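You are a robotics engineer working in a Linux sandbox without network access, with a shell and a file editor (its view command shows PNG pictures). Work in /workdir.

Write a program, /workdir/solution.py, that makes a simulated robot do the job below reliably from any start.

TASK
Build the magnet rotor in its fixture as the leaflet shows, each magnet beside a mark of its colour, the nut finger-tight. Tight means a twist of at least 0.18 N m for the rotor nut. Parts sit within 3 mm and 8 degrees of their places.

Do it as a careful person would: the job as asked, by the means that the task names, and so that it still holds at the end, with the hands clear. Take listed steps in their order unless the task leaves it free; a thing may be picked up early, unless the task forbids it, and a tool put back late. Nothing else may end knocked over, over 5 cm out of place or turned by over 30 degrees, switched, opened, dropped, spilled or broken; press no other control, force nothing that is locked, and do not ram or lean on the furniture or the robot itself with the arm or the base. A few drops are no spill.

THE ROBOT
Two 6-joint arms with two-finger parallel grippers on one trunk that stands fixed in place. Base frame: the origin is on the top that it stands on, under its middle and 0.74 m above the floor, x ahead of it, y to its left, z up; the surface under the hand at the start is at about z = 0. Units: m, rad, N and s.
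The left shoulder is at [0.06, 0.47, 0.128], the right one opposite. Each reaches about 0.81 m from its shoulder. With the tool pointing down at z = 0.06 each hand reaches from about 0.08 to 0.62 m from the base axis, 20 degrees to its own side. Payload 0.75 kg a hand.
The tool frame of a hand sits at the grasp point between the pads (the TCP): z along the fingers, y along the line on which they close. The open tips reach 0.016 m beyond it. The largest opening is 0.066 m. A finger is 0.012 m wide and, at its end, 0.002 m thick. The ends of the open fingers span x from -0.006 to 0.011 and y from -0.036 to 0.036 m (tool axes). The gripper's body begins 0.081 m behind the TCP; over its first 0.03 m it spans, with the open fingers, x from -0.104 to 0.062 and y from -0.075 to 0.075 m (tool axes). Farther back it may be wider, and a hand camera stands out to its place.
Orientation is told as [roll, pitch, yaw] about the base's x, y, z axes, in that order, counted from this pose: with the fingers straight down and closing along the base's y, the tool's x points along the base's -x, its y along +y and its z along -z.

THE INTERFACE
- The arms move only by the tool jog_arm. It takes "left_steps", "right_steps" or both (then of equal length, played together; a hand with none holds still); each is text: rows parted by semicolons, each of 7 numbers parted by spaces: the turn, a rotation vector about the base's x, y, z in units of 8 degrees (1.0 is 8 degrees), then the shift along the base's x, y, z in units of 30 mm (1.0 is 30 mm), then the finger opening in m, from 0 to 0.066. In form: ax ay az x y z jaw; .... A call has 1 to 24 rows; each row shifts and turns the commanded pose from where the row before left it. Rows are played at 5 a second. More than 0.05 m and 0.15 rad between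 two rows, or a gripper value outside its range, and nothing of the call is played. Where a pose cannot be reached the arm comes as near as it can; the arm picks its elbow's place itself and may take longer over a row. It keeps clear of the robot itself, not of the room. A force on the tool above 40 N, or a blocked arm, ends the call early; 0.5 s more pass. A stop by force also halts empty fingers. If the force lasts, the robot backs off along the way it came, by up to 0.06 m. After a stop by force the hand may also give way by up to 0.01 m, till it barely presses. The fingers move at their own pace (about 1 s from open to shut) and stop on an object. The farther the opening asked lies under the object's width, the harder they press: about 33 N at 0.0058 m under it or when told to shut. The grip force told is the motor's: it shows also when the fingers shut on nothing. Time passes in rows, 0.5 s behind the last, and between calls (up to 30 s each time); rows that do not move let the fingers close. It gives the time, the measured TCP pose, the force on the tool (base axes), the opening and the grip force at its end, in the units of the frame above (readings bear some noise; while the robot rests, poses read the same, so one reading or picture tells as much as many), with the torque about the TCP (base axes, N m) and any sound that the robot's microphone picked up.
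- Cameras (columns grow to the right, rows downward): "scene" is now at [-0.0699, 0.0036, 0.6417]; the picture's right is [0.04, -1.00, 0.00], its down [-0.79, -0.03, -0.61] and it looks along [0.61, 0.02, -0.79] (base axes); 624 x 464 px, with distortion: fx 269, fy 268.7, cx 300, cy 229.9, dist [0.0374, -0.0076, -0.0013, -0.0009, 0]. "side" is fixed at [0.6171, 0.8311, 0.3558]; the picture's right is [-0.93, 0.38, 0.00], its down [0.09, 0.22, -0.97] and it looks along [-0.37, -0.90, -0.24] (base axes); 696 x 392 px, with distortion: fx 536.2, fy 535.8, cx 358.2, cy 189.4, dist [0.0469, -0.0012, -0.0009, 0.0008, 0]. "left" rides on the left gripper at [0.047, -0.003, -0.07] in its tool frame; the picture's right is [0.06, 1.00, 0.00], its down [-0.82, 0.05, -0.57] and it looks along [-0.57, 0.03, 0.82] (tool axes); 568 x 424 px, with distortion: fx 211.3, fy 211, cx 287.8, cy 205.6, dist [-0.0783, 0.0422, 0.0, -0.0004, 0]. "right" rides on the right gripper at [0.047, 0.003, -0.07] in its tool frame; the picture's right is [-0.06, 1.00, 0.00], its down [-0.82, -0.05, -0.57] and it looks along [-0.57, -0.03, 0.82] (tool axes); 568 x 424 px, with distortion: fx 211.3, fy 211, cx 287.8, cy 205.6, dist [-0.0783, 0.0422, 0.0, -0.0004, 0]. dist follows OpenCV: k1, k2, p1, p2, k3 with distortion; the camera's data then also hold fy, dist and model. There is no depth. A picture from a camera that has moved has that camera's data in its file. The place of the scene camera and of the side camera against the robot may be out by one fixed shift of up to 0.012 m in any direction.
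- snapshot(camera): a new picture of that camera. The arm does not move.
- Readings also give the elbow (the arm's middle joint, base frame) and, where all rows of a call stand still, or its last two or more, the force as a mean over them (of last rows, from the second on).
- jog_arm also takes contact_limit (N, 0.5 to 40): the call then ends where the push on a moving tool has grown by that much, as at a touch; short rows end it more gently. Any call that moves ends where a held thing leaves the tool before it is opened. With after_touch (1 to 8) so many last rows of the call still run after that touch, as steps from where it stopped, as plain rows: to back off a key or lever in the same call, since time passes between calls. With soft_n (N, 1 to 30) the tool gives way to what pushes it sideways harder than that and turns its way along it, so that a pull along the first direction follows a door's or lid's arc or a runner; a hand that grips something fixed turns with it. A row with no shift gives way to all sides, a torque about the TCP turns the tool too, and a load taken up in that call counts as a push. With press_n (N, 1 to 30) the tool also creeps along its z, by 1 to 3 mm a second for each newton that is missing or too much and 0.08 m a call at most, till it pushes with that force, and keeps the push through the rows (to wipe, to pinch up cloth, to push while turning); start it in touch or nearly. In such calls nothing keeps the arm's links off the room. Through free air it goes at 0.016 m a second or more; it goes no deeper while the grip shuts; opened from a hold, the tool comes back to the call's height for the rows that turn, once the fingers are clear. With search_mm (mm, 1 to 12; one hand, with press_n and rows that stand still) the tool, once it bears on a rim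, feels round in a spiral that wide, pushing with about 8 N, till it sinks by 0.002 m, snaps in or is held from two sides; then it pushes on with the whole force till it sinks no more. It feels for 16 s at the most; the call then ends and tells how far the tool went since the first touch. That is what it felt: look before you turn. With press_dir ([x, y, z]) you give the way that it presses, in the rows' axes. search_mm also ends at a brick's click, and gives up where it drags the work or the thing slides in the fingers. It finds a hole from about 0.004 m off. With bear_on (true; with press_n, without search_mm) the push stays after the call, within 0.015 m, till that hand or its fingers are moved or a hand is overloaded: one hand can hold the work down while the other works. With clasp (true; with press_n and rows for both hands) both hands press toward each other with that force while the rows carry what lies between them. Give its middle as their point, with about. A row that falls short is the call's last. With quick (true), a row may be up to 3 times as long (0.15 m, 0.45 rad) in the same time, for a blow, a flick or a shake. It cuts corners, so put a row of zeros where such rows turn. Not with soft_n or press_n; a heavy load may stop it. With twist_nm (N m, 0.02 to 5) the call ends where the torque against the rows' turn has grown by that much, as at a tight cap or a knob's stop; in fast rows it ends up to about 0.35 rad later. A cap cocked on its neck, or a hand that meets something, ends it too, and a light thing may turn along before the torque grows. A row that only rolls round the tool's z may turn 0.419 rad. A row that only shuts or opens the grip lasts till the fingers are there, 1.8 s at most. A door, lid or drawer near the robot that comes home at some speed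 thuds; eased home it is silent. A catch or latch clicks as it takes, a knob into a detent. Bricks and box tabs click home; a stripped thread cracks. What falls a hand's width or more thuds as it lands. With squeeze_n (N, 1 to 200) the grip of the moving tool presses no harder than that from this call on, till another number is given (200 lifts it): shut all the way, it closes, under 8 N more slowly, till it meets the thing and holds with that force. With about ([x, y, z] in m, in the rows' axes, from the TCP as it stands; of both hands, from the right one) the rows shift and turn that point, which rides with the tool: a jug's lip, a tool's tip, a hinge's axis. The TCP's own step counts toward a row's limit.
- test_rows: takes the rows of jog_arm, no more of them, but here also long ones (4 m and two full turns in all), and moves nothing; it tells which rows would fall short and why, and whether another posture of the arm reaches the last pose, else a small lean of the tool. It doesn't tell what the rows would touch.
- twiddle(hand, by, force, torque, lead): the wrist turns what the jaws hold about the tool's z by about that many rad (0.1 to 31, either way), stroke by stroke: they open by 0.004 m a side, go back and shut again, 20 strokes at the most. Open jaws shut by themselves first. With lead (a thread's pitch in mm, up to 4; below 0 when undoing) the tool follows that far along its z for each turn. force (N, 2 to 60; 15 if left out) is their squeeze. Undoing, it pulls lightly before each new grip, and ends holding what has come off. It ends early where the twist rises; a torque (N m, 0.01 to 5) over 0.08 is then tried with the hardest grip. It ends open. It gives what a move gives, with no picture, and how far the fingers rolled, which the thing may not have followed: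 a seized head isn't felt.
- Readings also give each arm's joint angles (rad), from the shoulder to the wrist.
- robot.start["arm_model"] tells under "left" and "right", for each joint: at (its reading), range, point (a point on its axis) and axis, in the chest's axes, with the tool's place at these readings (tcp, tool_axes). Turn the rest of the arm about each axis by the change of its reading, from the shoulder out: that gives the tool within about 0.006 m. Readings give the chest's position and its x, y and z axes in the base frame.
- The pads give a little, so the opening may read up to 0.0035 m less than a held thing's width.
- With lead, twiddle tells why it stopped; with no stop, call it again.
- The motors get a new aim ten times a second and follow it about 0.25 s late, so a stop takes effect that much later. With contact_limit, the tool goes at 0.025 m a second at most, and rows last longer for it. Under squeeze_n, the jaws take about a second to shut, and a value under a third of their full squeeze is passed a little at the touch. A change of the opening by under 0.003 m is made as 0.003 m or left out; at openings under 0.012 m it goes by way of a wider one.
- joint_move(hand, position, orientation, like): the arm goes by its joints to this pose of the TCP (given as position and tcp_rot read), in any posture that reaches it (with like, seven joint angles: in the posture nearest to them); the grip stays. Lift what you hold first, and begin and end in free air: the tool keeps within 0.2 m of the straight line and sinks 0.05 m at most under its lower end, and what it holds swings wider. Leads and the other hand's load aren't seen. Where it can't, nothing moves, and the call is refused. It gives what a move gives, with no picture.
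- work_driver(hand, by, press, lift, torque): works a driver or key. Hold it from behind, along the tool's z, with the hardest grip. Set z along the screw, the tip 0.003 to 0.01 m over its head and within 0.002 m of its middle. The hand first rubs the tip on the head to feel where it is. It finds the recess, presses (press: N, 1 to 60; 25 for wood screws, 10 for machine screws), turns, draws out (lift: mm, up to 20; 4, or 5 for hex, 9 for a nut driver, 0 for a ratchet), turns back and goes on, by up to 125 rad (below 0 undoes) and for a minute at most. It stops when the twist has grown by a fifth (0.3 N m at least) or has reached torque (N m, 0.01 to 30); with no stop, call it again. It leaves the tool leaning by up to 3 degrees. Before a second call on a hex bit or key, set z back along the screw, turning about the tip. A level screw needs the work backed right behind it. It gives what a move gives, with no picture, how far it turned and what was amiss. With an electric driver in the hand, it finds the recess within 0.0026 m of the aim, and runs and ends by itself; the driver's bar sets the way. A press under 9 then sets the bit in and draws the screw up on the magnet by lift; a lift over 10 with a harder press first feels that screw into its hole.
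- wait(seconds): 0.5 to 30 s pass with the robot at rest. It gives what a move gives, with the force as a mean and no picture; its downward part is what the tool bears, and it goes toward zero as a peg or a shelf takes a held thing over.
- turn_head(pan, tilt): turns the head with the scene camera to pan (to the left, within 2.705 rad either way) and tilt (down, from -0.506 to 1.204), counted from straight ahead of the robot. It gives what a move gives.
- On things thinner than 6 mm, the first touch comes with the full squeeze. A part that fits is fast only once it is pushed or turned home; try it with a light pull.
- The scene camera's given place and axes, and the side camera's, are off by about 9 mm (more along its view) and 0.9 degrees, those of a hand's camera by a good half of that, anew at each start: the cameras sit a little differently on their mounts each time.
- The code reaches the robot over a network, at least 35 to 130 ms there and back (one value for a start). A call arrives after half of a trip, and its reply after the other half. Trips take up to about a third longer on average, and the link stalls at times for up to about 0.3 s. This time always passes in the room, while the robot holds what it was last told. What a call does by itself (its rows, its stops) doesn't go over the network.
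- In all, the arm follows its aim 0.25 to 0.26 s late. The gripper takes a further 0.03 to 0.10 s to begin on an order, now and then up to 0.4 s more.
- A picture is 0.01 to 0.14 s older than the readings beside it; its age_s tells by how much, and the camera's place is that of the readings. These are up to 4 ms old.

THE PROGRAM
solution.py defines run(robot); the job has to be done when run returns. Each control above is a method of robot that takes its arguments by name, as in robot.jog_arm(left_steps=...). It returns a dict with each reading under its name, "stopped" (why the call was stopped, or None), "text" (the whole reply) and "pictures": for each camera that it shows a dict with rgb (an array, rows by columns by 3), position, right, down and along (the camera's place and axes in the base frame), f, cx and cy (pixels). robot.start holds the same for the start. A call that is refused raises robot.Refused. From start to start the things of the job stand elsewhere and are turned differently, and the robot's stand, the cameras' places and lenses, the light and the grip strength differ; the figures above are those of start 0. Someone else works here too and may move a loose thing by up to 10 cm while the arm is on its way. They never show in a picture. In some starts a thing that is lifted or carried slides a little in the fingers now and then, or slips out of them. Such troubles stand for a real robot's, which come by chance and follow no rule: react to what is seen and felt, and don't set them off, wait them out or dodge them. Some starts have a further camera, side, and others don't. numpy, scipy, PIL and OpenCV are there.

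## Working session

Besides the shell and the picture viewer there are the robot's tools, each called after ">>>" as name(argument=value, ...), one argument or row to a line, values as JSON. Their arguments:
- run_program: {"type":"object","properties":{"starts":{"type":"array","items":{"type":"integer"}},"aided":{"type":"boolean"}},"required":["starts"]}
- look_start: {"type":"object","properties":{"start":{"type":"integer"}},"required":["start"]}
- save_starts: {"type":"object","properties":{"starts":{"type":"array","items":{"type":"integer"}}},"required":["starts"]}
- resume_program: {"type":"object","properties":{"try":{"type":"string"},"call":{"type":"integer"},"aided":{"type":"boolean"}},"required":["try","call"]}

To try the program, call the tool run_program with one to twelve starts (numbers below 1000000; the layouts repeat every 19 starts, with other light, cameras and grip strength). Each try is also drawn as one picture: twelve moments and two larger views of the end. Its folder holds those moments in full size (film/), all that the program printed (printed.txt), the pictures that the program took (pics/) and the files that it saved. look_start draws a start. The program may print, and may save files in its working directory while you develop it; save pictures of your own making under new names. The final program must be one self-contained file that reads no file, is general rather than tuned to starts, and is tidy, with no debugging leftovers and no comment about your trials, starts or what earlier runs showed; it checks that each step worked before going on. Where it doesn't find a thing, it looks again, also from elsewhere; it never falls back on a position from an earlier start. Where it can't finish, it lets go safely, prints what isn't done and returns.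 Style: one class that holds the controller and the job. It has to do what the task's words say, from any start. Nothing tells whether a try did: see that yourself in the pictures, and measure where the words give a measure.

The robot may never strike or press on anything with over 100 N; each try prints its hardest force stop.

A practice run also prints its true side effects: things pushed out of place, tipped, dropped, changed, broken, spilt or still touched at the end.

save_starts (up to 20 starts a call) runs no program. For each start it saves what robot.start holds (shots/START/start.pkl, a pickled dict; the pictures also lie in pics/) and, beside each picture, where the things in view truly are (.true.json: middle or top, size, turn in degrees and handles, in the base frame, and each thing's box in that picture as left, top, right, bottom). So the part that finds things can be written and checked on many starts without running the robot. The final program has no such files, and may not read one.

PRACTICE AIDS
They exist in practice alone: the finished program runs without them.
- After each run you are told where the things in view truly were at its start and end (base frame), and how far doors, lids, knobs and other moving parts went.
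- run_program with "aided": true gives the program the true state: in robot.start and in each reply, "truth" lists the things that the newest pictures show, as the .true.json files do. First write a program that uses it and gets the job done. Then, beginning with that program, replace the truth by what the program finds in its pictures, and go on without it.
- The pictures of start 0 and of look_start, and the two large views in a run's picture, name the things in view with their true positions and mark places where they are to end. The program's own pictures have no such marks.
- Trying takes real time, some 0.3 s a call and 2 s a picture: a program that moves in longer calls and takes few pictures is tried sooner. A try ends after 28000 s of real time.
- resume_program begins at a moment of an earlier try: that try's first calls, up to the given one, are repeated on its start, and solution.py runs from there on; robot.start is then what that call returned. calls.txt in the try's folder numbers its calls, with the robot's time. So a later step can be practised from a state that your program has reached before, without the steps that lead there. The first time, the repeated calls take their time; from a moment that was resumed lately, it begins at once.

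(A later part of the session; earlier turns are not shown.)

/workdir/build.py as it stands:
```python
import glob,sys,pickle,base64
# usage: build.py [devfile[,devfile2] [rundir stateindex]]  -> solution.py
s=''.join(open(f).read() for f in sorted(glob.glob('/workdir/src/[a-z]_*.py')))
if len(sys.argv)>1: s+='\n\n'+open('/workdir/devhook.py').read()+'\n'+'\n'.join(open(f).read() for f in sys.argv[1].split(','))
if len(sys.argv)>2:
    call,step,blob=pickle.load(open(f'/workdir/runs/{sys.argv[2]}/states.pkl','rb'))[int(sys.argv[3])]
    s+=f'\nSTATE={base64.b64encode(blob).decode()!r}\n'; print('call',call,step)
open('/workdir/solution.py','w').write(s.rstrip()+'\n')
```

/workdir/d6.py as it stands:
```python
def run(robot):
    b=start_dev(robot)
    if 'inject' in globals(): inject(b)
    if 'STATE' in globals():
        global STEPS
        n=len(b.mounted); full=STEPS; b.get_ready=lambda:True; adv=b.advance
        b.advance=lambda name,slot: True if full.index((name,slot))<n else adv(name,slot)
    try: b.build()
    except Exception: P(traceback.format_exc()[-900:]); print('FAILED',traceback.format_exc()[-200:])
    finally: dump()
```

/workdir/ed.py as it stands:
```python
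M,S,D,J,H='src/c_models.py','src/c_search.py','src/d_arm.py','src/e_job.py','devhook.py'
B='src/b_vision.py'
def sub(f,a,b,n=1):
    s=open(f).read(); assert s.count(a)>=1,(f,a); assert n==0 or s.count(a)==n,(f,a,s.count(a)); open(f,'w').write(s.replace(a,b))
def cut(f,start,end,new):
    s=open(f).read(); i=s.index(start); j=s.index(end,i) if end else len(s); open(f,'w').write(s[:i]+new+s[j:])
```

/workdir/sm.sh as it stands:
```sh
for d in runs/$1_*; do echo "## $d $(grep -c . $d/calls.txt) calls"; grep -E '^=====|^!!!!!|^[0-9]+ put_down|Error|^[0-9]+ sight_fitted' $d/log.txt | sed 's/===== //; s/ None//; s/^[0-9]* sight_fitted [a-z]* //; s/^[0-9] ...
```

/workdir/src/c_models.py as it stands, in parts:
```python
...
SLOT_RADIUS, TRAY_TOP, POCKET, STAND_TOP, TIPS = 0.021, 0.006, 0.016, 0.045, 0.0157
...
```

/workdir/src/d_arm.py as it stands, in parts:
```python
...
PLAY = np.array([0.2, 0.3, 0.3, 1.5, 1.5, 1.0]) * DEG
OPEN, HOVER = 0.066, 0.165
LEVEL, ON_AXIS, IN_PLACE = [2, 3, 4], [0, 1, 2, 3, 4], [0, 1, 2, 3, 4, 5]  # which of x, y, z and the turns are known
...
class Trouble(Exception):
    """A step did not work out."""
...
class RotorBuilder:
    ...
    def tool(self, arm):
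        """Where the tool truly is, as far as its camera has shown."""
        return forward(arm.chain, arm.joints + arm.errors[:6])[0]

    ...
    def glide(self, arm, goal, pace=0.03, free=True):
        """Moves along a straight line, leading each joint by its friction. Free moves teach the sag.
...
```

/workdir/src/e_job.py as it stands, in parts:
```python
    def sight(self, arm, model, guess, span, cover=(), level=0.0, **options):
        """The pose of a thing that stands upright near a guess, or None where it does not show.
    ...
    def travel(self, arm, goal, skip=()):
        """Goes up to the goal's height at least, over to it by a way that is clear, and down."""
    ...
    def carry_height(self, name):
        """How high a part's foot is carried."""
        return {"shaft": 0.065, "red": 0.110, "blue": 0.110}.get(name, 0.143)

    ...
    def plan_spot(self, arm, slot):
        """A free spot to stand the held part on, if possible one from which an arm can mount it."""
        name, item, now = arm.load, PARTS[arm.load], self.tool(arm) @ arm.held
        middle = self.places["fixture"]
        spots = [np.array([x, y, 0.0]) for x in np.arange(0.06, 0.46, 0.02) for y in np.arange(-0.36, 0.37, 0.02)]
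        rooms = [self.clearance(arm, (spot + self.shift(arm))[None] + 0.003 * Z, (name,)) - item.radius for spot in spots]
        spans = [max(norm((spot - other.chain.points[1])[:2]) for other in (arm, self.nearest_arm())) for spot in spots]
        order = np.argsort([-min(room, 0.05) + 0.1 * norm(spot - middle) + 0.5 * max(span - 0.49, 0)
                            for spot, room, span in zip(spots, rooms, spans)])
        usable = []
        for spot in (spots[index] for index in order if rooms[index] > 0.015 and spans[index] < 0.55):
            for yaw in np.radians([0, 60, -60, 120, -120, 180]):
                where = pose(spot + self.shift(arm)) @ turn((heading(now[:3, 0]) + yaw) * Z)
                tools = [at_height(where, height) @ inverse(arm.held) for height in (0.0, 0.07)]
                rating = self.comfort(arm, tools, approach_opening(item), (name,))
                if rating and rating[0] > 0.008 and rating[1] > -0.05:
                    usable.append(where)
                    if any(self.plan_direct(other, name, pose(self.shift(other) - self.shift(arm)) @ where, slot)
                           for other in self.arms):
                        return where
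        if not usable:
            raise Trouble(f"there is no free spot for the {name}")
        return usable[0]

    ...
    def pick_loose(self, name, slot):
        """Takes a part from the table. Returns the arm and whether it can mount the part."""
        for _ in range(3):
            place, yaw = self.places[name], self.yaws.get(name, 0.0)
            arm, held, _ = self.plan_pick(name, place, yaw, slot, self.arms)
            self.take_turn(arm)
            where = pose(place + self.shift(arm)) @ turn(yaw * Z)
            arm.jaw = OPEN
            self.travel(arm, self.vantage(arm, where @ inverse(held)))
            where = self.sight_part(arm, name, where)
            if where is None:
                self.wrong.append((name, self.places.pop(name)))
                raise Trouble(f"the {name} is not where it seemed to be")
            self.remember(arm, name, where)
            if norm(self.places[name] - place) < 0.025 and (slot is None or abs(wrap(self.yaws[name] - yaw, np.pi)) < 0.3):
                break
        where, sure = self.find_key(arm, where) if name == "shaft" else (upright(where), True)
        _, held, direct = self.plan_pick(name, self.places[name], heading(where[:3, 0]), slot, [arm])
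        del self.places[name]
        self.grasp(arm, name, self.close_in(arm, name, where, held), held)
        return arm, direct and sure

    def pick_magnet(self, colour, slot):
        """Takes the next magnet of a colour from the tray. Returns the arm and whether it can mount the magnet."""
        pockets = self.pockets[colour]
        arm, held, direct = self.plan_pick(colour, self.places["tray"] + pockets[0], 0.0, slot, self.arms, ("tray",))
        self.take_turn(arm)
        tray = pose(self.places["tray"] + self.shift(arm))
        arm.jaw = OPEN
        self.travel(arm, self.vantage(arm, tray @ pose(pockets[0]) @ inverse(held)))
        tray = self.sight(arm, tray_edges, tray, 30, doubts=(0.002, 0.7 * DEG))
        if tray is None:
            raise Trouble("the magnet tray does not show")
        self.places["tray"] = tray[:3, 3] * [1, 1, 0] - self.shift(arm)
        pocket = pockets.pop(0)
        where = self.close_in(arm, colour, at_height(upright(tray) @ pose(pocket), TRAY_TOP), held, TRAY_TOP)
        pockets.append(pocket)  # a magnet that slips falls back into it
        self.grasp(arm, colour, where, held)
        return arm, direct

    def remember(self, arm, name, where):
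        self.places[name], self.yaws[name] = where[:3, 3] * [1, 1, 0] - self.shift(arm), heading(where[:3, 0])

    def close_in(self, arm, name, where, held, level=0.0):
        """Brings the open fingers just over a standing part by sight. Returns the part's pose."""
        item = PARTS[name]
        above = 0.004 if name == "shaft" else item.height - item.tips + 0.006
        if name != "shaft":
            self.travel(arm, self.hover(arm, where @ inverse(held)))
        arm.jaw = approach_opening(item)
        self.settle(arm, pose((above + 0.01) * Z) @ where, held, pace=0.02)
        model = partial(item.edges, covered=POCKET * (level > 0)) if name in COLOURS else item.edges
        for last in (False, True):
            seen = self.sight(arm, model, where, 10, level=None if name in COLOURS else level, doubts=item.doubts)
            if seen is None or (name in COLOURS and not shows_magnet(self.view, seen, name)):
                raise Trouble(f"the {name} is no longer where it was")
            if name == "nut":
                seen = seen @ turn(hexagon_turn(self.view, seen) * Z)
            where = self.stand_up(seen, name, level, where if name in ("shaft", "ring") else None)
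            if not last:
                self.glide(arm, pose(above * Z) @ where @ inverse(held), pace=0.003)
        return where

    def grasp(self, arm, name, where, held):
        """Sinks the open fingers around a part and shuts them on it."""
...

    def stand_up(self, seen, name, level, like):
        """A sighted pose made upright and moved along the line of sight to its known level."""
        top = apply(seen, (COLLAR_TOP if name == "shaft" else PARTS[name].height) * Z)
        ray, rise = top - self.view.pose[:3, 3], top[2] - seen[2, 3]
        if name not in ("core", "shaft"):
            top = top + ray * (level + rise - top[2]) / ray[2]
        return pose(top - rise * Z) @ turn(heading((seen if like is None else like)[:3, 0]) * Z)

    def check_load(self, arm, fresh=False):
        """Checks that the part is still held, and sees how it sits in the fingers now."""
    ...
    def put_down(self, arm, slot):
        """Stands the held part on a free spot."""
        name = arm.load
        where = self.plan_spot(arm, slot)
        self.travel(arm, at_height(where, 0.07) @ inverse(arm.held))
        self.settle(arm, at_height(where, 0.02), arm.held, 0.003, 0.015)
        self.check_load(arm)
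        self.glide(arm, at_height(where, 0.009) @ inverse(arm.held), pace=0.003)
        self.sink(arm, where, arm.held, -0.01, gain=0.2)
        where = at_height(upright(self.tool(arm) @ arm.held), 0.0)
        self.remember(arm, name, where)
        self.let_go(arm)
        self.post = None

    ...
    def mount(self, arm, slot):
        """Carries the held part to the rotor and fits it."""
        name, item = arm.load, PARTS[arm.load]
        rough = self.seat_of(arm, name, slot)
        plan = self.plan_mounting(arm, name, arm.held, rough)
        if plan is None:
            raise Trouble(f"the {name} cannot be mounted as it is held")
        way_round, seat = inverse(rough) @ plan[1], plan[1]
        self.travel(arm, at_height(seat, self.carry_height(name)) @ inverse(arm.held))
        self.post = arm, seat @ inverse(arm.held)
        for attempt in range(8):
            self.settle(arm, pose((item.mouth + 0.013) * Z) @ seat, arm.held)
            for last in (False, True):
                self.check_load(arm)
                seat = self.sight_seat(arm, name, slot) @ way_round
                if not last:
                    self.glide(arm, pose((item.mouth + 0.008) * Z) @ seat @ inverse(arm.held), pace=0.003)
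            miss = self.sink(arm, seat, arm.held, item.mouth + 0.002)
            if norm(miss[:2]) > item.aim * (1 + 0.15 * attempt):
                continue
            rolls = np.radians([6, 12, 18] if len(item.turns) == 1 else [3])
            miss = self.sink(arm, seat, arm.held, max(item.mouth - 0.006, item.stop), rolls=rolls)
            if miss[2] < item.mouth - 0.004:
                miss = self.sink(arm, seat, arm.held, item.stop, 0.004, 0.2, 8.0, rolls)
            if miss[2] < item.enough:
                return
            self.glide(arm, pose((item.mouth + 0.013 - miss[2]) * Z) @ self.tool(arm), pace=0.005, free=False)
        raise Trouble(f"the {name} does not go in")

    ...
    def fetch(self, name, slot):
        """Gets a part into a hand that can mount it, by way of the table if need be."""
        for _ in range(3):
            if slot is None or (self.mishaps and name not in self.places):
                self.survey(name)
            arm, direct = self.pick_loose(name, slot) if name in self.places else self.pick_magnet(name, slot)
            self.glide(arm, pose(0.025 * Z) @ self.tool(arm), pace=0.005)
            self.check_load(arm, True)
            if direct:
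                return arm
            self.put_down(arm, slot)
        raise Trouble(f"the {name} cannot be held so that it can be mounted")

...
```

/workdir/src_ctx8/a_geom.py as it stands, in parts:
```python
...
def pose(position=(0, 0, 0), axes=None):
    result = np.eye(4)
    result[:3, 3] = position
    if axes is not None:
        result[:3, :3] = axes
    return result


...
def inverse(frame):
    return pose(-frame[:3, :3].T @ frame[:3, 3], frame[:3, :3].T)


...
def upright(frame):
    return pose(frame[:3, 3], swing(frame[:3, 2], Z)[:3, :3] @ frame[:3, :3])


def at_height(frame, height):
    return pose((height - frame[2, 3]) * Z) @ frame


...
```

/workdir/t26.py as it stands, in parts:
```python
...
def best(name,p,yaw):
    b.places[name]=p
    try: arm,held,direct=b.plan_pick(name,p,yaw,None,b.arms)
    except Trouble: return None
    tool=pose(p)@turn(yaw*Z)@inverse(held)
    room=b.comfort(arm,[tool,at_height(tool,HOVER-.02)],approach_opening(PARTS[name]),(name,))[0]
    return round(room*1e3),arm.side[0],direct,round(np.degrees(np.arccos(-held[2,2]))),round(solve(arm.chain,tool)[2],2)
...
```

```bash
cd /workdir && cat > e4.py <<'E'
from ed import *
sub(J,'''        """Brings the open fingers just over a standing part by sight. Returns the part's pose."""''',
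'''        """Brings the open fingers just over a standing part by sight. Returns its pose, or None if it is gone."""''')
sub(J,'''                raise Trouble(f"the {name} is no longer where it was")
            if name == "nut":''','''                return None
            if name == "nut":''')
sub(J,'''        self.grasp(arm, name, self.close_in(arm, name, where, held), held)
        return arm, direct and sure''','''        where = self.close_in(arm, name, where, held)
        if where is None:
            raise Trouble(f"the {name} is no longer where it was")
        self.grasp(arm, name, where, held)
        self.lift(arm)
        return arm, direct and sure''')
cut(J,'        pocket = pockets.pop(0)','    def remember','''        where = self.close_in(arm, colour, at_height(upright(tray) @ pose(pockets[0]), TRAY_TOP), held, TRAY_TOP)
        if where is not None:
            self.grasp(arm, colour, where, held)
            self.lift(arm)
        pockets.pop(0)
        if where is None:
            raise Trouble(f"a pocket for the {colour} magnets is empty")
        return arm, direct

''')
sub(J,'''            self.glide(arm, pose(0.025 * Z) @ self.tool(arm), pace=0.005)
            self.check_load(arm, True)
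''','')
sub(J,'''    def stand_up(''','''    def lift(self, arm):
        self.glide(arm, pose(0.025 * Z) @ self.tool(arm), pace=0.005)
        self.check_load(arm, True)

    def stand_up(''')
sub(J,'''        """How high a part's foot is carried."""
        return {"shaft": 0.065, "red"''','''        """How high a part's foot is carried."""
        return {"shaft": CARRY, "red"''')
sub(J,'for height in (0.0, 0.07)]','for height in (0.0, CARRY)]')
sub(J,'''        self.travel(arm, at_height(where, 0.07) @ inverse(arm.held))
''','''        self.travel(arm, at_height(where, CARRY) @ inverse(arm.held))
        self.check_load(arm)
''')
sub(J,'''        self.post = arm, seat @ inverse(arm.held)
''','''        self.post = arm, seat @ inverse(arm.held)
        if name == "shaft":
            self.check_load(arm)
''')
sub(D,'OPEN, HOVER = 0.066, 0.165','OPEN, HOVER, CARRY = 0.066, 0.165, 0.08')
E
python e4.py; python lint.py; cat t26.py | head -30; sh sm.sh 043 | grep -A1 "start6[56]\|start54"
```

```text
unused local smooth in slide
unused local corners in oblong
unused local flat in fixture_edges
unused local end in magnet_height
unused local corners in finger_solids
unused local ys in slab
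unused local pivot in nudge
unused local sight in calibrate_camera
unused local place in obstacles
unused local aside in travel
unused local middle in plan_spot
unused local T0 in instrument
unused local depth in instrument
undefined STATE in start_dev
undefined inject in run
unused globals ['magnet_edges', 'run']
unknown attrs set() unused {'build', '__init__'}
from dv import *
import json,time,sys
b=state('035_start31',22)
FX={0:(.21,-.1),1:(.16,.05),2:(.11,0),3:(.21,.1),4:(.31,-.05),5:(.21,-.05),6:(.31,0),7:(.21,.05),8:(.36,.05),9:(.31,0),10:(.21,-.05),11:(.26,-.05),12:(.31,.05),13:(.21,0),14:(.26,.1),15:(.11,.05),16:(.26,-.1),17:(.16,-.05),18:(.31,0)}
def setup(s):
    T={}
    for f in glob.glob(f'shots/{s}/pics/*.true.json'):
        d=json.load(open(f)); d=d if isinstance(d,list) else d.get('things',d)
        for t in d: T[t['name']]=t
    paper=np.zeros(CELLS.shape[:2],np.uint8)
    if 'leaflet' in T:
        t=T['leaflet']; L=apply(inverse(pose([*t['centre'][:2],0])@turn(t['yaw']*DEG*Z)),CELLS)
        paper=((abs(L[...,0])<.21+.3*np.maximum(L[...,1]+.0965,0))&(L[...,1]>-.0965)).astype(np.uint8)
    o,i=(np.minimum(cv2.distanceTransform(c,cv2.DIST_L2,5),500) for c in (1-paper,paper)); b.leaflet=(o-i)*CELL-.008
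    f=np.array([*FX[s],0.]); b.places={'fixture':f,'tray':f+[-.037,-.21,0]}
    st=pickle.load(open(f'shots/{s}/start.pkl','rb')); v=to_view(st['pictures']['scene'])
    for a in b.arms: a.errors[:]=0; a.errors[12:14]=f[:2]
    return T
def best(name,p,yaw):
    b.places[name]=p
    try: arm,held,direct=b.plan_pick(name,p,yaw,None,b.arms)
    except Trouble: return None
    tool=pose(p)@turn(yaw*Z)@inverse(held)
    room=b.comfort(arm,[tool,at_height(tool,HOVER-.02)],approach_opening(PARTS[name]),(name,))[0]
    return round(room*1e3),arm.side[0],direct,round(np.degrees(np.arccos(-held[2,2]))),round(solve(arm.chain,tool)[2],2)
if __name__=='__main__':
  for s in range(19):
    T=setup(s); out=[]
    for name,key,mounted in (('ring','balance ring',['shaft','core']),('nut','rotor nut',['shaft','core','ring'])):
        b.mounted=mounted; t0=time.time()
## runs/043_start54 844 calls
shaft [0] h-2.2;core [2];put_down h-1.4;red 1 [4] h2.0;red 3 [6] h2.0;red 5 [8] h2.0;blue 0 [10] h2.0;blue 2 [12] h2.0;blue 4 [14] h2.0;ring [16];put_down;!!!!! the right arm row 7: the held thing left the tool [fetch];ring [17];ring [18] h-2.0;nut [19] h11.2 h9.9 h8.6 h7.3 h6.0 h4.8 h3.3 h1.7 h3.4;
--
## runs/043_start65 1059 calls
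shaft [0] h-0.4;core [2] h-0.8;red 1 [4];put_down h2.0;red 3 [6];put_down h2.0;red 5 [8];!!!!! the right arm row 6: the held thing left the tool [fetch];red 5 [9];!!!!! the red is no longer where it was [fetch, pick_magnet, close_in];red 5 [10];!!!!! the red is no longer where it was [fetch, pick_magnet, close_in];red 5 [11];put_down;red 5 [12] h2.0;blue 0 [13];put_down h-2.0;blue 2 [15];put_down h2.0;blue 4 [17];put_down h-2.0;ring [19] h-2.5;nut [21];put_down h10.3 h9.7 h8.0 h7.0 h5.7 h4.2 h3.0 h1.4 h2.0;
--
## runs/043_start66 800 calls
shaft [0] h-1.5;core [2] h-1.1;red 1 [4];put_down h2.0;red 3 [6] h2.0;red 5 [8];!!!!! the right arm row 5: the held thing left the tool [fetch];red 5 [9];!!!!! the red is no longer where it was [fetch, pick_magnet, close_in];red 5 [10];!!!!! the red is no longer where it was [fetch, pick_magnet, close_in];red 5 [11];red 5 [12] h2.0;blue 0 [13] h2.0;blue 2 [15] h2.0;blue 4 [17] h2.0;ring [19] h-2.7;nut [21];put_down;grep: runs/043_start58/calls.txt: No such file or directory
grep: runs/043_start61/calls.txt: No such file or directory
```

```bash
cd /workdir && python build.py d6.py && rm -f runs/02*/views.pkl
```

```text
(no output)
```

>>> run_program(
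  starts=[60,58,61,68,69,70,71,72,73,74,75,76],
  aided=true,
)

```text
start 60: the program ran to its end; ended at 1265 s after 962 calls; force stops 0; side effects: none; picture: runs/044_start60/film.png
truly, at the start (base frame, m): collared shaft middle [0.278, 0.015, 0.06], turned -176.0 degrees; rotor core middle [0.345, 0.145, 0.02], turned -2.0 degrees; red magnet middle [0.149, -0.066, 0.026], turned -90.0 degrees; blue magnet middle [0.201, -0.066, 0.026], turned -90.0 degrees; red magnet middle [0.149, -0.11, 0.026], turned -90.0 degrees; blue magnet middle [0.201, -0.11, 0.026], turned -90.0 degrees; red magnet middle [0.149, -0.154, 0.026], turned -90.0 degrees; blue magnet middle [0.201, -0.154, 0.026], turned -90.0 degrees; balance ring middle [0.324, 0.336, 0.005], turned 130.0 degrees; rotor nut middle [0.345, -0.031, 0.006], turned -144.0 degrees; leaflet middle [0.535, 0.113, 0.133], turned -95.0 degrees
truly, at the end (base frame, m): collared shaft middle [0.21, 0.1, 0.07], turned -94.0 degrees; rotor core middle [0.21, 0.1, 0.078], turned -94.0 degrees; red magnet middle [0.222, 0.117, 0.078], turned -124.0 degrees; blue magnet middle [0.231, 0.098, 0.078], turned 176.0 degrees; red magnet middle [0.189, 0.101, 0.078], turned 174.0 degrees; blue magnet middle [0.201, 0.119, 0.078], turned 116.0 degrees; red magnet middle [0.219, 0.081, 0.078], turned 116.0 degrees; blue magnet middle [0.198, 0.082, 0.078], turned -124.0 degrees; balance ring middle [0.21, 0.1, 0.103], turned 86.0 degrees; rotor nut middle [0.21, 0.1, 0.112], turned -144.0 degrees
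Trouble: the left arm was stopped: stopped in row 4 (left hand): the held thing left the tool; the commanded pose is now the measured one
Trouble: the left arm was stopped: stopped in row 7 (left hand): the held thing left the tool; the commanded pose is now the measured one
The rotor is built and its nut is tight.

start 58: the program ran to its end; ended at 1014 s after 778 calls; force stops 0; side effects: none; picture: runs/044_start58/film.png
truly, at the start (base frame, m): collared shaft middle [0.179, 0.198, 0.066], turned -153.0 degrees; rotor core middle [-0.075, 0.245, 0.02], turned 172.0 degrees; red magnet middle [0.099, -0.116, 0.026], turned -90.0 degrees; blue magnet middle [0.151, -0.116, 0.026], turned -90.0 degrees; red magnet middle [0.099, -0.16, 0.026], turned -90.0 degrees; blue magnet middle [0.151, -0.16, 0.026], turned -90.0 degrees; red magnet middle [0.099, -0.204, 0.026], turned -90.0 degrees; blue magnet middle [0.151, -0.204, 0.026], turned -90.0 degrees; balance ring middle [0.29, 0.099, 0.005], turned -122.0 degrees; rotor nut middle [0.109, -0.056, 0.006], turned -108.0 degrees; leaflet middle [0.501, -0.052, 0.133], turned -99.0 degrees
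truly, at the end (base frame, m): collared shaft middle [0.16, 0.05, 0.07], turned -90.0 degrees; rotor core middle [0.16, 0.05, 0.078], turned -90.0 degrees; red magnet middle [0.171, 0.068, 0.078], turned -120.0 degrees; blue magnet middle [0.181, 0.05, 0.078], turned 1.0 degrees; red magnet middle [0.139, 0.05, 0.078], turned 0.0 degrees; blue magnet middle [0.15, 0.068, 0.078], turned -60.0 degrees; red magnet middle [0.171, 0.032, 0.078], turned 120.0 degrees; blue magnet middle [0.15, 0.031, 0.078], turned 60.0 degrees; balance ring middle [0.16, 0.05, 0.103], turned -41.0 degrees; rotor nut middle [0.16, 0.05, 0.113], turned -43.0 degrees
Trouble: the ring is no longer where it was
The rotor is built and its nut is tight.

start 61: the program ran to its end; ended at 1161 s after 911 calls; force stops 0; side effects: none; picture: runs/044_start61/film.png
truly, at the start (base frame, m): collared shaft middle [0.433, 0.143, 0.06], turned -127.0 degrees; rotor core middle [0.311, 0.261, 0.02], turned 79.0 degrees; red magnet middle [0.249, -0.216, 0.026], turned -90.0 degrees; blue magnet middle [0.301, -0.216, 0.026], turned -90.0 degrees; red magnet middle [0.249, -0.26, 0.026], turned -90.0 degrees; blue magnet middle [0.301, -0.26, 0.026], turned -90.0 degrees; red magnet middle [0.249, -0.304, 0.026], turned -90.0 degrees; blue magnet middle [0.301, -0.304, 0.026], turned -90.0 degrees; balance ring middle [0.414, -0.017, 0.005], turned 2.0 degrees; rotor nut middle [0.378, -0.237, 0.006], turned -126.0 degrees; leaflet middle [0.608, 0.058, 0.133], turned -89.0 degrees
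truly, at the end (base frame, m): collared shaft middle [0.31, -0.05, 0.07], turned -93.0 degrees; rotor core middle [0.31, -0.051, 0.078], turned -94.0 degrees; red magnet middle [0.322, -0.033, 0.078], turned -124.0 degrees; blue magnet middle [0.331, -0.052, 0.078], turned -4.0 degrees; red magnet middle [0.289, -0.049, 0.078], turned -4.0 degrees; blue magnet middle [0.301, -0.032, 0.078], turned -64.0 degrees; red magnet middle [0.319, -0.069, 0.078], turned -64.0 degrees; blue magnet middle [0.299, -0.068, 0.078], turned -124.0 degrees; balance ring middle [0.31, -0.051, 0.103], turned 82.0 degrees; rotor nut middle [0.31, -0.05, 0.113], turned -84.0 degrees
Trouble: the ring is no longer where it was
The rotor is built and its nut is tight.

start 68: the program ran to its end; ended at 507 s after 302 calls; force stops 0; side effects: none; picture: runs/044_start68/film.png
truly, at the start (base frame, m): collared shaft middle [0.436, 0.146, 0.06], turned -105.0 degrees; rotor core middle [0.376, -0.007, 0.02], turned 120.0 degrees; red magnet middle [0.199, -0.216, 0.026], turned -90.0 degrees; blue magnet middle [0.251, -0.216, 0.026], turned -90.0 degrees; red magnet middle [0.199, -0.26, 0.026], turned -90.0 degrees; blue magnet middle [0.251, -0.26, 0.026], turned -90.0 degrees; red magnet middle [0.199, -0.304, 0.026], turned -90.0 degrees; blue magnet middle [0.251, -0.304, 0.026], turned -90.0 degrees; balance ring middle [0.222, 0.046, 0.005], turned 9.0 degrees; rotor nut middle [0.418, -0.216, 0.006], turned 137.0 degrees; leaflet middle [0.598, -0.065, 0.133], turned -91.0 degrees
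truly, at the end (base frame, m): collared shaft middle [0.162, -0.064, 0.026], turned 137.0 degrees; rotor core middle [0.376, -0.007, 0.02], turned 120.0 degrees; red magnet middle [0.199, -0.216, 0.026], turned -90.0 degrees; blue magnet middle [0.251, -0.216, 0.026], turned -90.0 degrees; red magnet middle [0.199, -0.26, 0.026], turned -90.0 degrees; blue magnet middle [0.251, -0.26, 0.026], turned -90.0 degrees; red magnet middle [0.199, -0.304, 0.026], turned -90.0 degrees; blue magnet middle [0.251, -0.304, 0.026], turned -90.0 degrees; balance ring middle [0.222, 0.046, 0.005], turned 9.0 degrees; rotor nut middle [0.418, -0.216, 0.006], turned 137.0 degrees
Trouble: the shaft is not where it seemed to be
Trouble: the shaft is not where it seemed to be
Trouble: the shaft is not where it seemed to be
Trouble: the shaft is not where it seemed to be
Trouble: the shaft is not where it seemed to be
Trouble: the shaft is not where it seemed to be
Trouble: the shaft is not where it seemed to be
Trouble: the shaft is not where it seemed to be
Trouble: the shaft is not where it seemed to be
Trouble: the shaft is not in sight
Trouble: the shaft is not in sight
Trouble: the shaft is not in sight
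Not done: fitting the shaft, core, red magnet, red magnet, red magnet, blue magnet, blue magnet, blue magnet, ring, nut.

start 69: the program ran to its end; ended at 1361 s after 1014 calls; force stops 0; side effects: none; picture: runs/044_start69/film.png
truly, at the start (base frame, m): collared shaft middle [0.401, 0.202, 0.06], turned 57.0 degrees; rotor core middle [0.111, 0.323, 0.02], turned -139.0 degrees; red magnet middle [0.249, -0.116, 0.026], turned -90.0 degrees; blue magnet middle [0.301, -0.116, 0.026], turned -90.0 degrees; red magnet middle [0.249, -0.16, 0.026], turned -90.0 degrees; blue magnet middle [0.301, -0.16, 0.026], turned -90.0 degrees; red magnet middle [0.249, -0.204, 0.026], turned -90.0 degrees; blue magnet middle [0.301, -0.204, 0.026], turned -90.0 degrees; balance ring middle [0.13, 0.154, 0.005], turned 129.0 degrees; rotor nut middle [0.409, 0.023, 0.006], turned -75.0 degrees; leaflet middle [0.587, 0.118, 0.133], turned -97.0 degrees
truly, at the end (base frame, m): collared shaft middle [0.31, 0.05, 0.07], turned -91.0 degrees; rotor core middle [0.31, 0.05, 0.078], turned -90.0 degrees; red magnet middle [0.321, 0.067, 0.078], turned -120.0 degrees; blue magnet middle [0.331, 0.049, 0.078], turned -1.0 degrees; red magnet middle [0.289, 0.05, 0.078], turned 179.0 degrees; blue magnet middle [0.3, 0.068, 0.078], turned 120.0 degrees; red magnet middle [0.321, 0.031, 0.078], turned -60.0 degrees; blue magnet middle [0.299, 0.031, 0.078], turned 60.0 degrees; balance ring middle [0.31, 0.05, 0.103], turned 155.0 degrees; rotor nut middle [0.31, 0.05, 0.113], turned -81.0 degrees
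The rotor is built and its nut is tight.

start 70: the program ran to its end; ended at 960 s after 718 calls; force stops 0; side effects: none; picture: runs/044_start70/film.png
truly, at the start (base frame, m): collared shaft middle [0.124, -0.077, 0.06], turned 140.0 degrees; rotor core middle [0.16, 0.09, 0.02], turned 33.0 degrees; red magnet middle [0.149, -0.166, 0.026], turned -90.0 degrees; blue magnet middle [0.201, -0.166, 0.026], turned -90.0 degrees; red magnet middle [0.149, -0.21, 0.026], turned -90.0 degrees; blue magnet middle [0.201, -0.21, 0.026], turned -90.0 degrees; red magnet middle [0.149, -0.254, 0.026], turned -90.0 degrees; blue magnet middle [0.201, -0.254, 0.026], turned -90.0 degrees; balance ring middle [0.251, 0.236, 0.005], turned -158.0 degrees; rotor nut middle [0.25, -0.12, 0.006], turned 9.0 degrees
truly, at the end (base frame, m): collared shaft middle [0.21, 0.0, 0.07], turned -90.0 degrees; rotor core middle [0.21, 0.0, 0.078], turned -90.0 degrees; red magnet middle [0.221, 0.018, 0.078], turned -120.0 degrees; blue magnet middle [0.231, 0.0, 0.078], turned 0.0 degrees; red magnet middle [0.189, 0.0, 0.078], turned 0.0 degrees; blue magnet middle [0.2, 0.018, 0.078], turned -60.0 degrees; red magnet middle [0.221, -0.018, 0.078], turned -60.0 degrees; blue magnet middle [0.2, -0.018, 0.078], turned 60.0 degrees; balance ring middle [0.21, 0.0, 0.103], turned 124.0 degrees; rotor nut middle [0.21, 0.0, 0.113], turned -2.0 degrees
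The rotor is built and its nut is tight.

start 71: the program ran to its end; ended at 1451 s after 1064 calls; force stops 0; side effects: none; picture: runs/044_start71/film.png
truly, at the start (base frame, m): collared shaft middle [0.344, 0.337, 0.06], turned 136.0 degrees; rotor core middle [0.177, 0.276, 0.02], turned 164.0 degrees; red magnet middle [0.199, -0.066, 0.026], turned -90.0 degrees; blue magnet middle [0.251, -0.066, 0.026], turned -90.0 degrees; red magnet middle [0.199, -0.11, 0.026], turned -90.0 degrees; blue magnet middle [0.251, -0.11, 0.026], turned -90.0 degrees; red magnet middle [0.199, -0.154, 0.026], turned -90.0 degrees; blue magnet middle [0.251, -0.154, 0.026], turned -90.0 degrees; balance ring middle [0.348, 0.12, 0.005], turned -126.0 degrees; rotor nut middle [0.348, 0.0, 0.006], turned 177.0 degrees; leaflet middle [0.6, 0.104, 0.133], turned -85.0 degrees
truly, at the end (base frame, m): collared shaft middle [0.26, 0.1, 0.07], turned -93.0 degrees; rotor core middle [0.261, 0.1, 0.078], turned -93.0 degrees; red magnet middle [0.272, 0.117, 0.078], turned -123.0 degrees; blue magnet middle [0.281, 0.099, 0.078], turned 177.0 degrees; red magnet middle [0.24, 0.1, 0.078], turned 177.0 degrees; blue magnet middle [0.251, 0.118, 0.078], turned 117.0 degrees; red magnet middle [0.27, 0.081, 0.078], turned 118.0 degrees; blue magnet middle [0.25, 0.082, 0.078], turned -123.0 degrees; balance ring middle [0.26, 0.1, 0.103], turned -86.0 degrees; rotor nut middle [0.26, 0.1, 0.113], turned 156.0 degrees
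The rotor is built and its nut is tight.

start 72: the program ran to its end; ended at 1066 s after 793 calls; force stops 0; side effects: none; picture: runs/044_start72/film.png
truly, at the start (base frame, m): collared shaft middle [0.155, 0.312, 0.06], turned -47.0 degrees; rotor core middle [0.241, 0.138, 0.02], turned -38.0 degrees; red magnet middle [0.049, -0.116, 0.026], turned -90.0 degrees; blue magnet middle [0.101, -0.116, 0.026], turned -90.0 degrees; red magnet middle [0.049, -0.16, 0.026], turned -90.0 degrees; blue magnet middle [0.101, -0.16, 0.026], turned -90.0 degrees; red magnet middle [0.049, -0.204, 0.026], turned -90.0 degrees; blue magnet middle [0.101, -0.204, 0.026], turned -90.0 degrees; balance ring middle [0.263, 0.343, 0.005], turned -169.0 degrees; rotor nut middle [0.175, 0.032, 0.006], turned -121.0 degrees; leaflet middle [0.439, 0.072, 0.133], turned -99.0 degrees
truly, at the end (base frame, m): collared shaft middle [0.11, 0.05, 0.07], turned -89.0 degrees; rotor core middle [0.11, 0.05, 0.078], turned -89.0 degrees; red magnet middle [0.121, 0.068, 0.078], turned 61.0 degrees; blue magnet middle [0.131, 0.05, 0.078], turned 1.0 degrees; red magnet middle [0.089, 0.049, 0.078], turned -180.0 degrees; blue magnet middle [0.1, 0.068, 0.078], turned -59.0 degrees; red magnet middle [0.121, 0.031, 0.078], turned 121.0 degrees; blue magnet middle [0.1, 0.031, 0.078], turned 61.0 degrees; balance ring middle [0.11, 0.05, 0.103], turned 156.0 degrees; rotor nut middle [0.11, 0.05, 0.113], turned -158.0 degrees; leaflet middle [0.439, 0.072, 0.133], turned -99.0 degrees
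The rotor is built and its nut is tight.

start 73: the program ran to its end; ended at 1101 s after 851 calls; force stops 0; side effects: none; picture: runs/044_start73/film.png
truly, at the start (base frame, m): collared shaft middle [0.17, 0.04, 0.06], turned 102.0 degrees; rotor core middle [0.364, 0.017, 0.02], turned -31.0 degrees; red magnet middle [0.199, -0.266, 0.026], turned -90.0 degrees; blue magnet middle [0.251, -0.266, 0.026], turned -90.0 degrees; red magnet middle [0.199, -0.31, 0.026], turned -90.0 degrees; blue magnet middle [0.251, -0.31, 0.026], turned -90.0 degrees; red magnet middle [0.199, -0.354, 0.026], turned -90.0 degrees; blue magnet middle [0.251, -0.354, 0.026], turned -90.0 degrees; balance ring middle [0.318, 0.17, 0.005], turned -35.0 degrees; rotor nut middle [0.265, -0.227, 0.006], turned -27.0 degrees
truly, at the end (base frame, m): collared shaft middle [0.26, -0.1, 0.07], turned -91.0 degrees; rotor core middle [0.26, -0.1, 0.078], turned -90.0 degrees; red magnet middle [0.271, -0.083, 0.078], turned 60.0 degrees; blue magnet middle [0.281, -0.1, 0.078], turned 0.0 degrees; red magnet middle [0.239, -0.1, 0.078], turned 0.0 degrees; blue magnet middle [0.25, -0.082, 0.078], turned -60.0 degrees; red magnet middle [0.271, -0.118, 0.078], turned -60.0 degrees; blue magnet middle [0.25, -0.119, 0.078], turned -120.0 degrees; balance ring middle [0.26, -0.1, 0.103], turned -18.0 degrees; rotor nut middle [0.26, -0.1, 0.113], turned 97.0 degrees
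Trouble: the ring is no longer where it was
Trouble: the right arm was stopped: stopped in row 4 (right hand): the held thing left the tool; the commanded pose is now the measured one
The rotor is built and its nut is tight.

start 74: the program ran to its end; ended at 936 s after 759 calls; force stops 0; side effects: none; picture: runs/044_start74/film.png
truly, at the start (base frame, m): collared shaft middle [0.232, 0.233, 0.06], turned 118.0 degrees; rotor core middle [0.133, 0.32, 0.02], turned -144.0 degrees; red magnet middle [0.099, -0.216, 0.026], turned -90.0 degrees; blue magnet middle [0.151, -0.216, 0.026], turned -90.0 degrees; red magnet middle [0.099, -0.26, 0.026], turned -90.0 degrees; blue magnet middle [0.151, -0.26, 0.026], turned -90.0 degrees; red magnet middle [0.099, -0.304, 0.026], turned -90.0 degrees; blue magnet middle [0.151, -0.304, 0.026], turned -90.0 degrees; balance ring middle [0.071, 0.125, 0.005], turned 120.0 degrees; rotor nut middle [0.211, -0.309, 0.006], turned 39.0 degrees; leaflet middle [0.403, -0.104, 0.133], turned -79.0 degrees
truly, at the end (base frame, m): collared shaft middle [0.16, -0.05, 0.07], turned -89.0 degrees; rotor core middle [0.16, -0.05, 0.078], turned -89.0 degrees; red magnet middle [0.17, -0.032, 0.078], turned 61.0 degrees; red magnet middle [0.139, -0.051, 0.078], turned 1.0 degrees; blue magnet middle [0.149, -0.033, 0.078], turned -59.0 degrees; red magnet middle [0.171, -0.068, 0.078], turned -58.0 degrees; blue magnet middle [0.15, -0.069, 0.078], turned 61.0 degrees; balance ring middle [0.16, -0.05, 0.103], turned 40.0 degrees; rotor nut middle [0.16, -0.05, 0.113], turned 56.0 degrees; leaflet middle [0.403, -0.104, 0.133], turned -79.0 degrees
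Trouble: the nut is no longer where it was
The rotor is built and its nut is tight.

start 75: the program ran to its end; ended at 1113 s after 858 calls; force stops 0; side effects: none; picture: runs/044_start75/film.png
truly, at the start (base frame, m): collared shaft middle [0.157, -0.073, 0.06], turned -120.0 degrees; rotor core middle [0.366, 0.09, 0.02], turned -171.0 degrees; red magnet middle [0.249, -0.166, 0.026], turned -90.0 degrees; blue magnet middle [0.301, -0.166, 0.026], turned -90.0 degrees; red magnet middle [0.249, -0.21, 0.026], turned -90.0 degrees; blue magnet middle [0.301, -0.21, 0.026], turned -90.0 degrees; red magnet middle [0.249, -0.254, 0.026], turned -90.0 degrees; blue magnet middle [0.301, -0.254, 0.026], turned -90.0 degrees; balance ring middle [0.142, 0.13, 0.005], turned -5.0 degrees; rotor nut middle [0.323, -0.083, 0.006], turned -165.0 degrees; leaflet middle [0.651, -0.119, 0.133], turned -91.0 degrees
truly, at the end (base frame, m): collared shaft middle [0.31, 0.0, 0.07], turned -90.0 degrees; rotor core middle [0.31, 0.0, 0.078], turned -90.0 degrees; red magnet middle [0.321, 0.018, 0.078], turned 61.0 degrees; blue magnet middle [0.331, 0.0, 0.078], turned -180.0 degrees; red magnet middle [0.289, 0.0, 0.078], turned 1.0 degrees; blue magnet middle [0.299, 0.018, 0.078], turned -60.0 degrees; red magnet middle [0.32, -0.018, 0.078], turned -60.0 degrees; blue magnet middle [0.299, -0.018, 0.078], turned -120.0 degrees; balance ring middle [0.31, -0.001, 0.103], turned 172.0 degrees; rotor nut middle [0.31, 0.0, 0.113], turned 166.0 degrees
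The rotor is built and its nut is tight.

start 76: the program ran to its end; ended at 1139 s after 882 calls; force stops 0; side effects: none; picture: runs/044_start76/film.png
truly, at the start (base frame, m): collared shaft middle [0.295, -0.2, 0.06], turned -121.0 degrees; rotor core middle [0.263, 0.075, 0.02], turned -37.0 degrees; red magnet middle [0.149, -0.266, 0.026], turned -90.0 degrees; blue magnet middle [0.201, -0.266, 0.026], turned -90.0 degrees; red magnet middle [0.149, -0.31, 0.026], turned -90.0 degrees; blue magnet middle [0.201, -0.31, 0.026], turned -90.0 degrees; red magnet middle [0.149, -0.354, 0.026], turned -90.0 degrees; blue magnet middle [0.201, -0.354, 0.026], turned -90.0 degrees; balance ring middle [0.292, 0.217, 0.005], turned 112.0 degrees; rotor nut middle [0.202, -0.195, 0.006], turned -6.0 degrees; leaflet middle [0.533, -0.206, 0.133], turned -105.0 degrees
truly, at the end (base frame, m): collared shaft middle [0.21, -0.1, 0.07], turned -90.0 degrees; rotor core middle [0.21, -0.1, 0.078], turned -90.0 degrees; red magnet middle [0.22, -0.082, 0.078], turned 60.0 degrees; blue magnet middle [0.231, -0.1, 0.078], turned 0.0 degrees; red magnet middle [0.189, -0.1, 0.078], turned 0.0 degrees; blue magnet middle [0.199, -0.082, 0.078], turned -61.0 degrees; red magnet middle [0.22, -0.118, 0.078], turned 120.0 degrees; blue magnet middle [0.199, -0.118, 0.078], turned 60.0 degrees; balance ring middle [0.21, -0.1, 0.103], turned 112.0 degrees; rotor nut middle [0.21, -0.1, 0.113], turned 112.0 degrees; leaflet middle [0.533, -0.206, 0.133], turned -105.0 degrees
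The rotor is built and its nut is tight.
```

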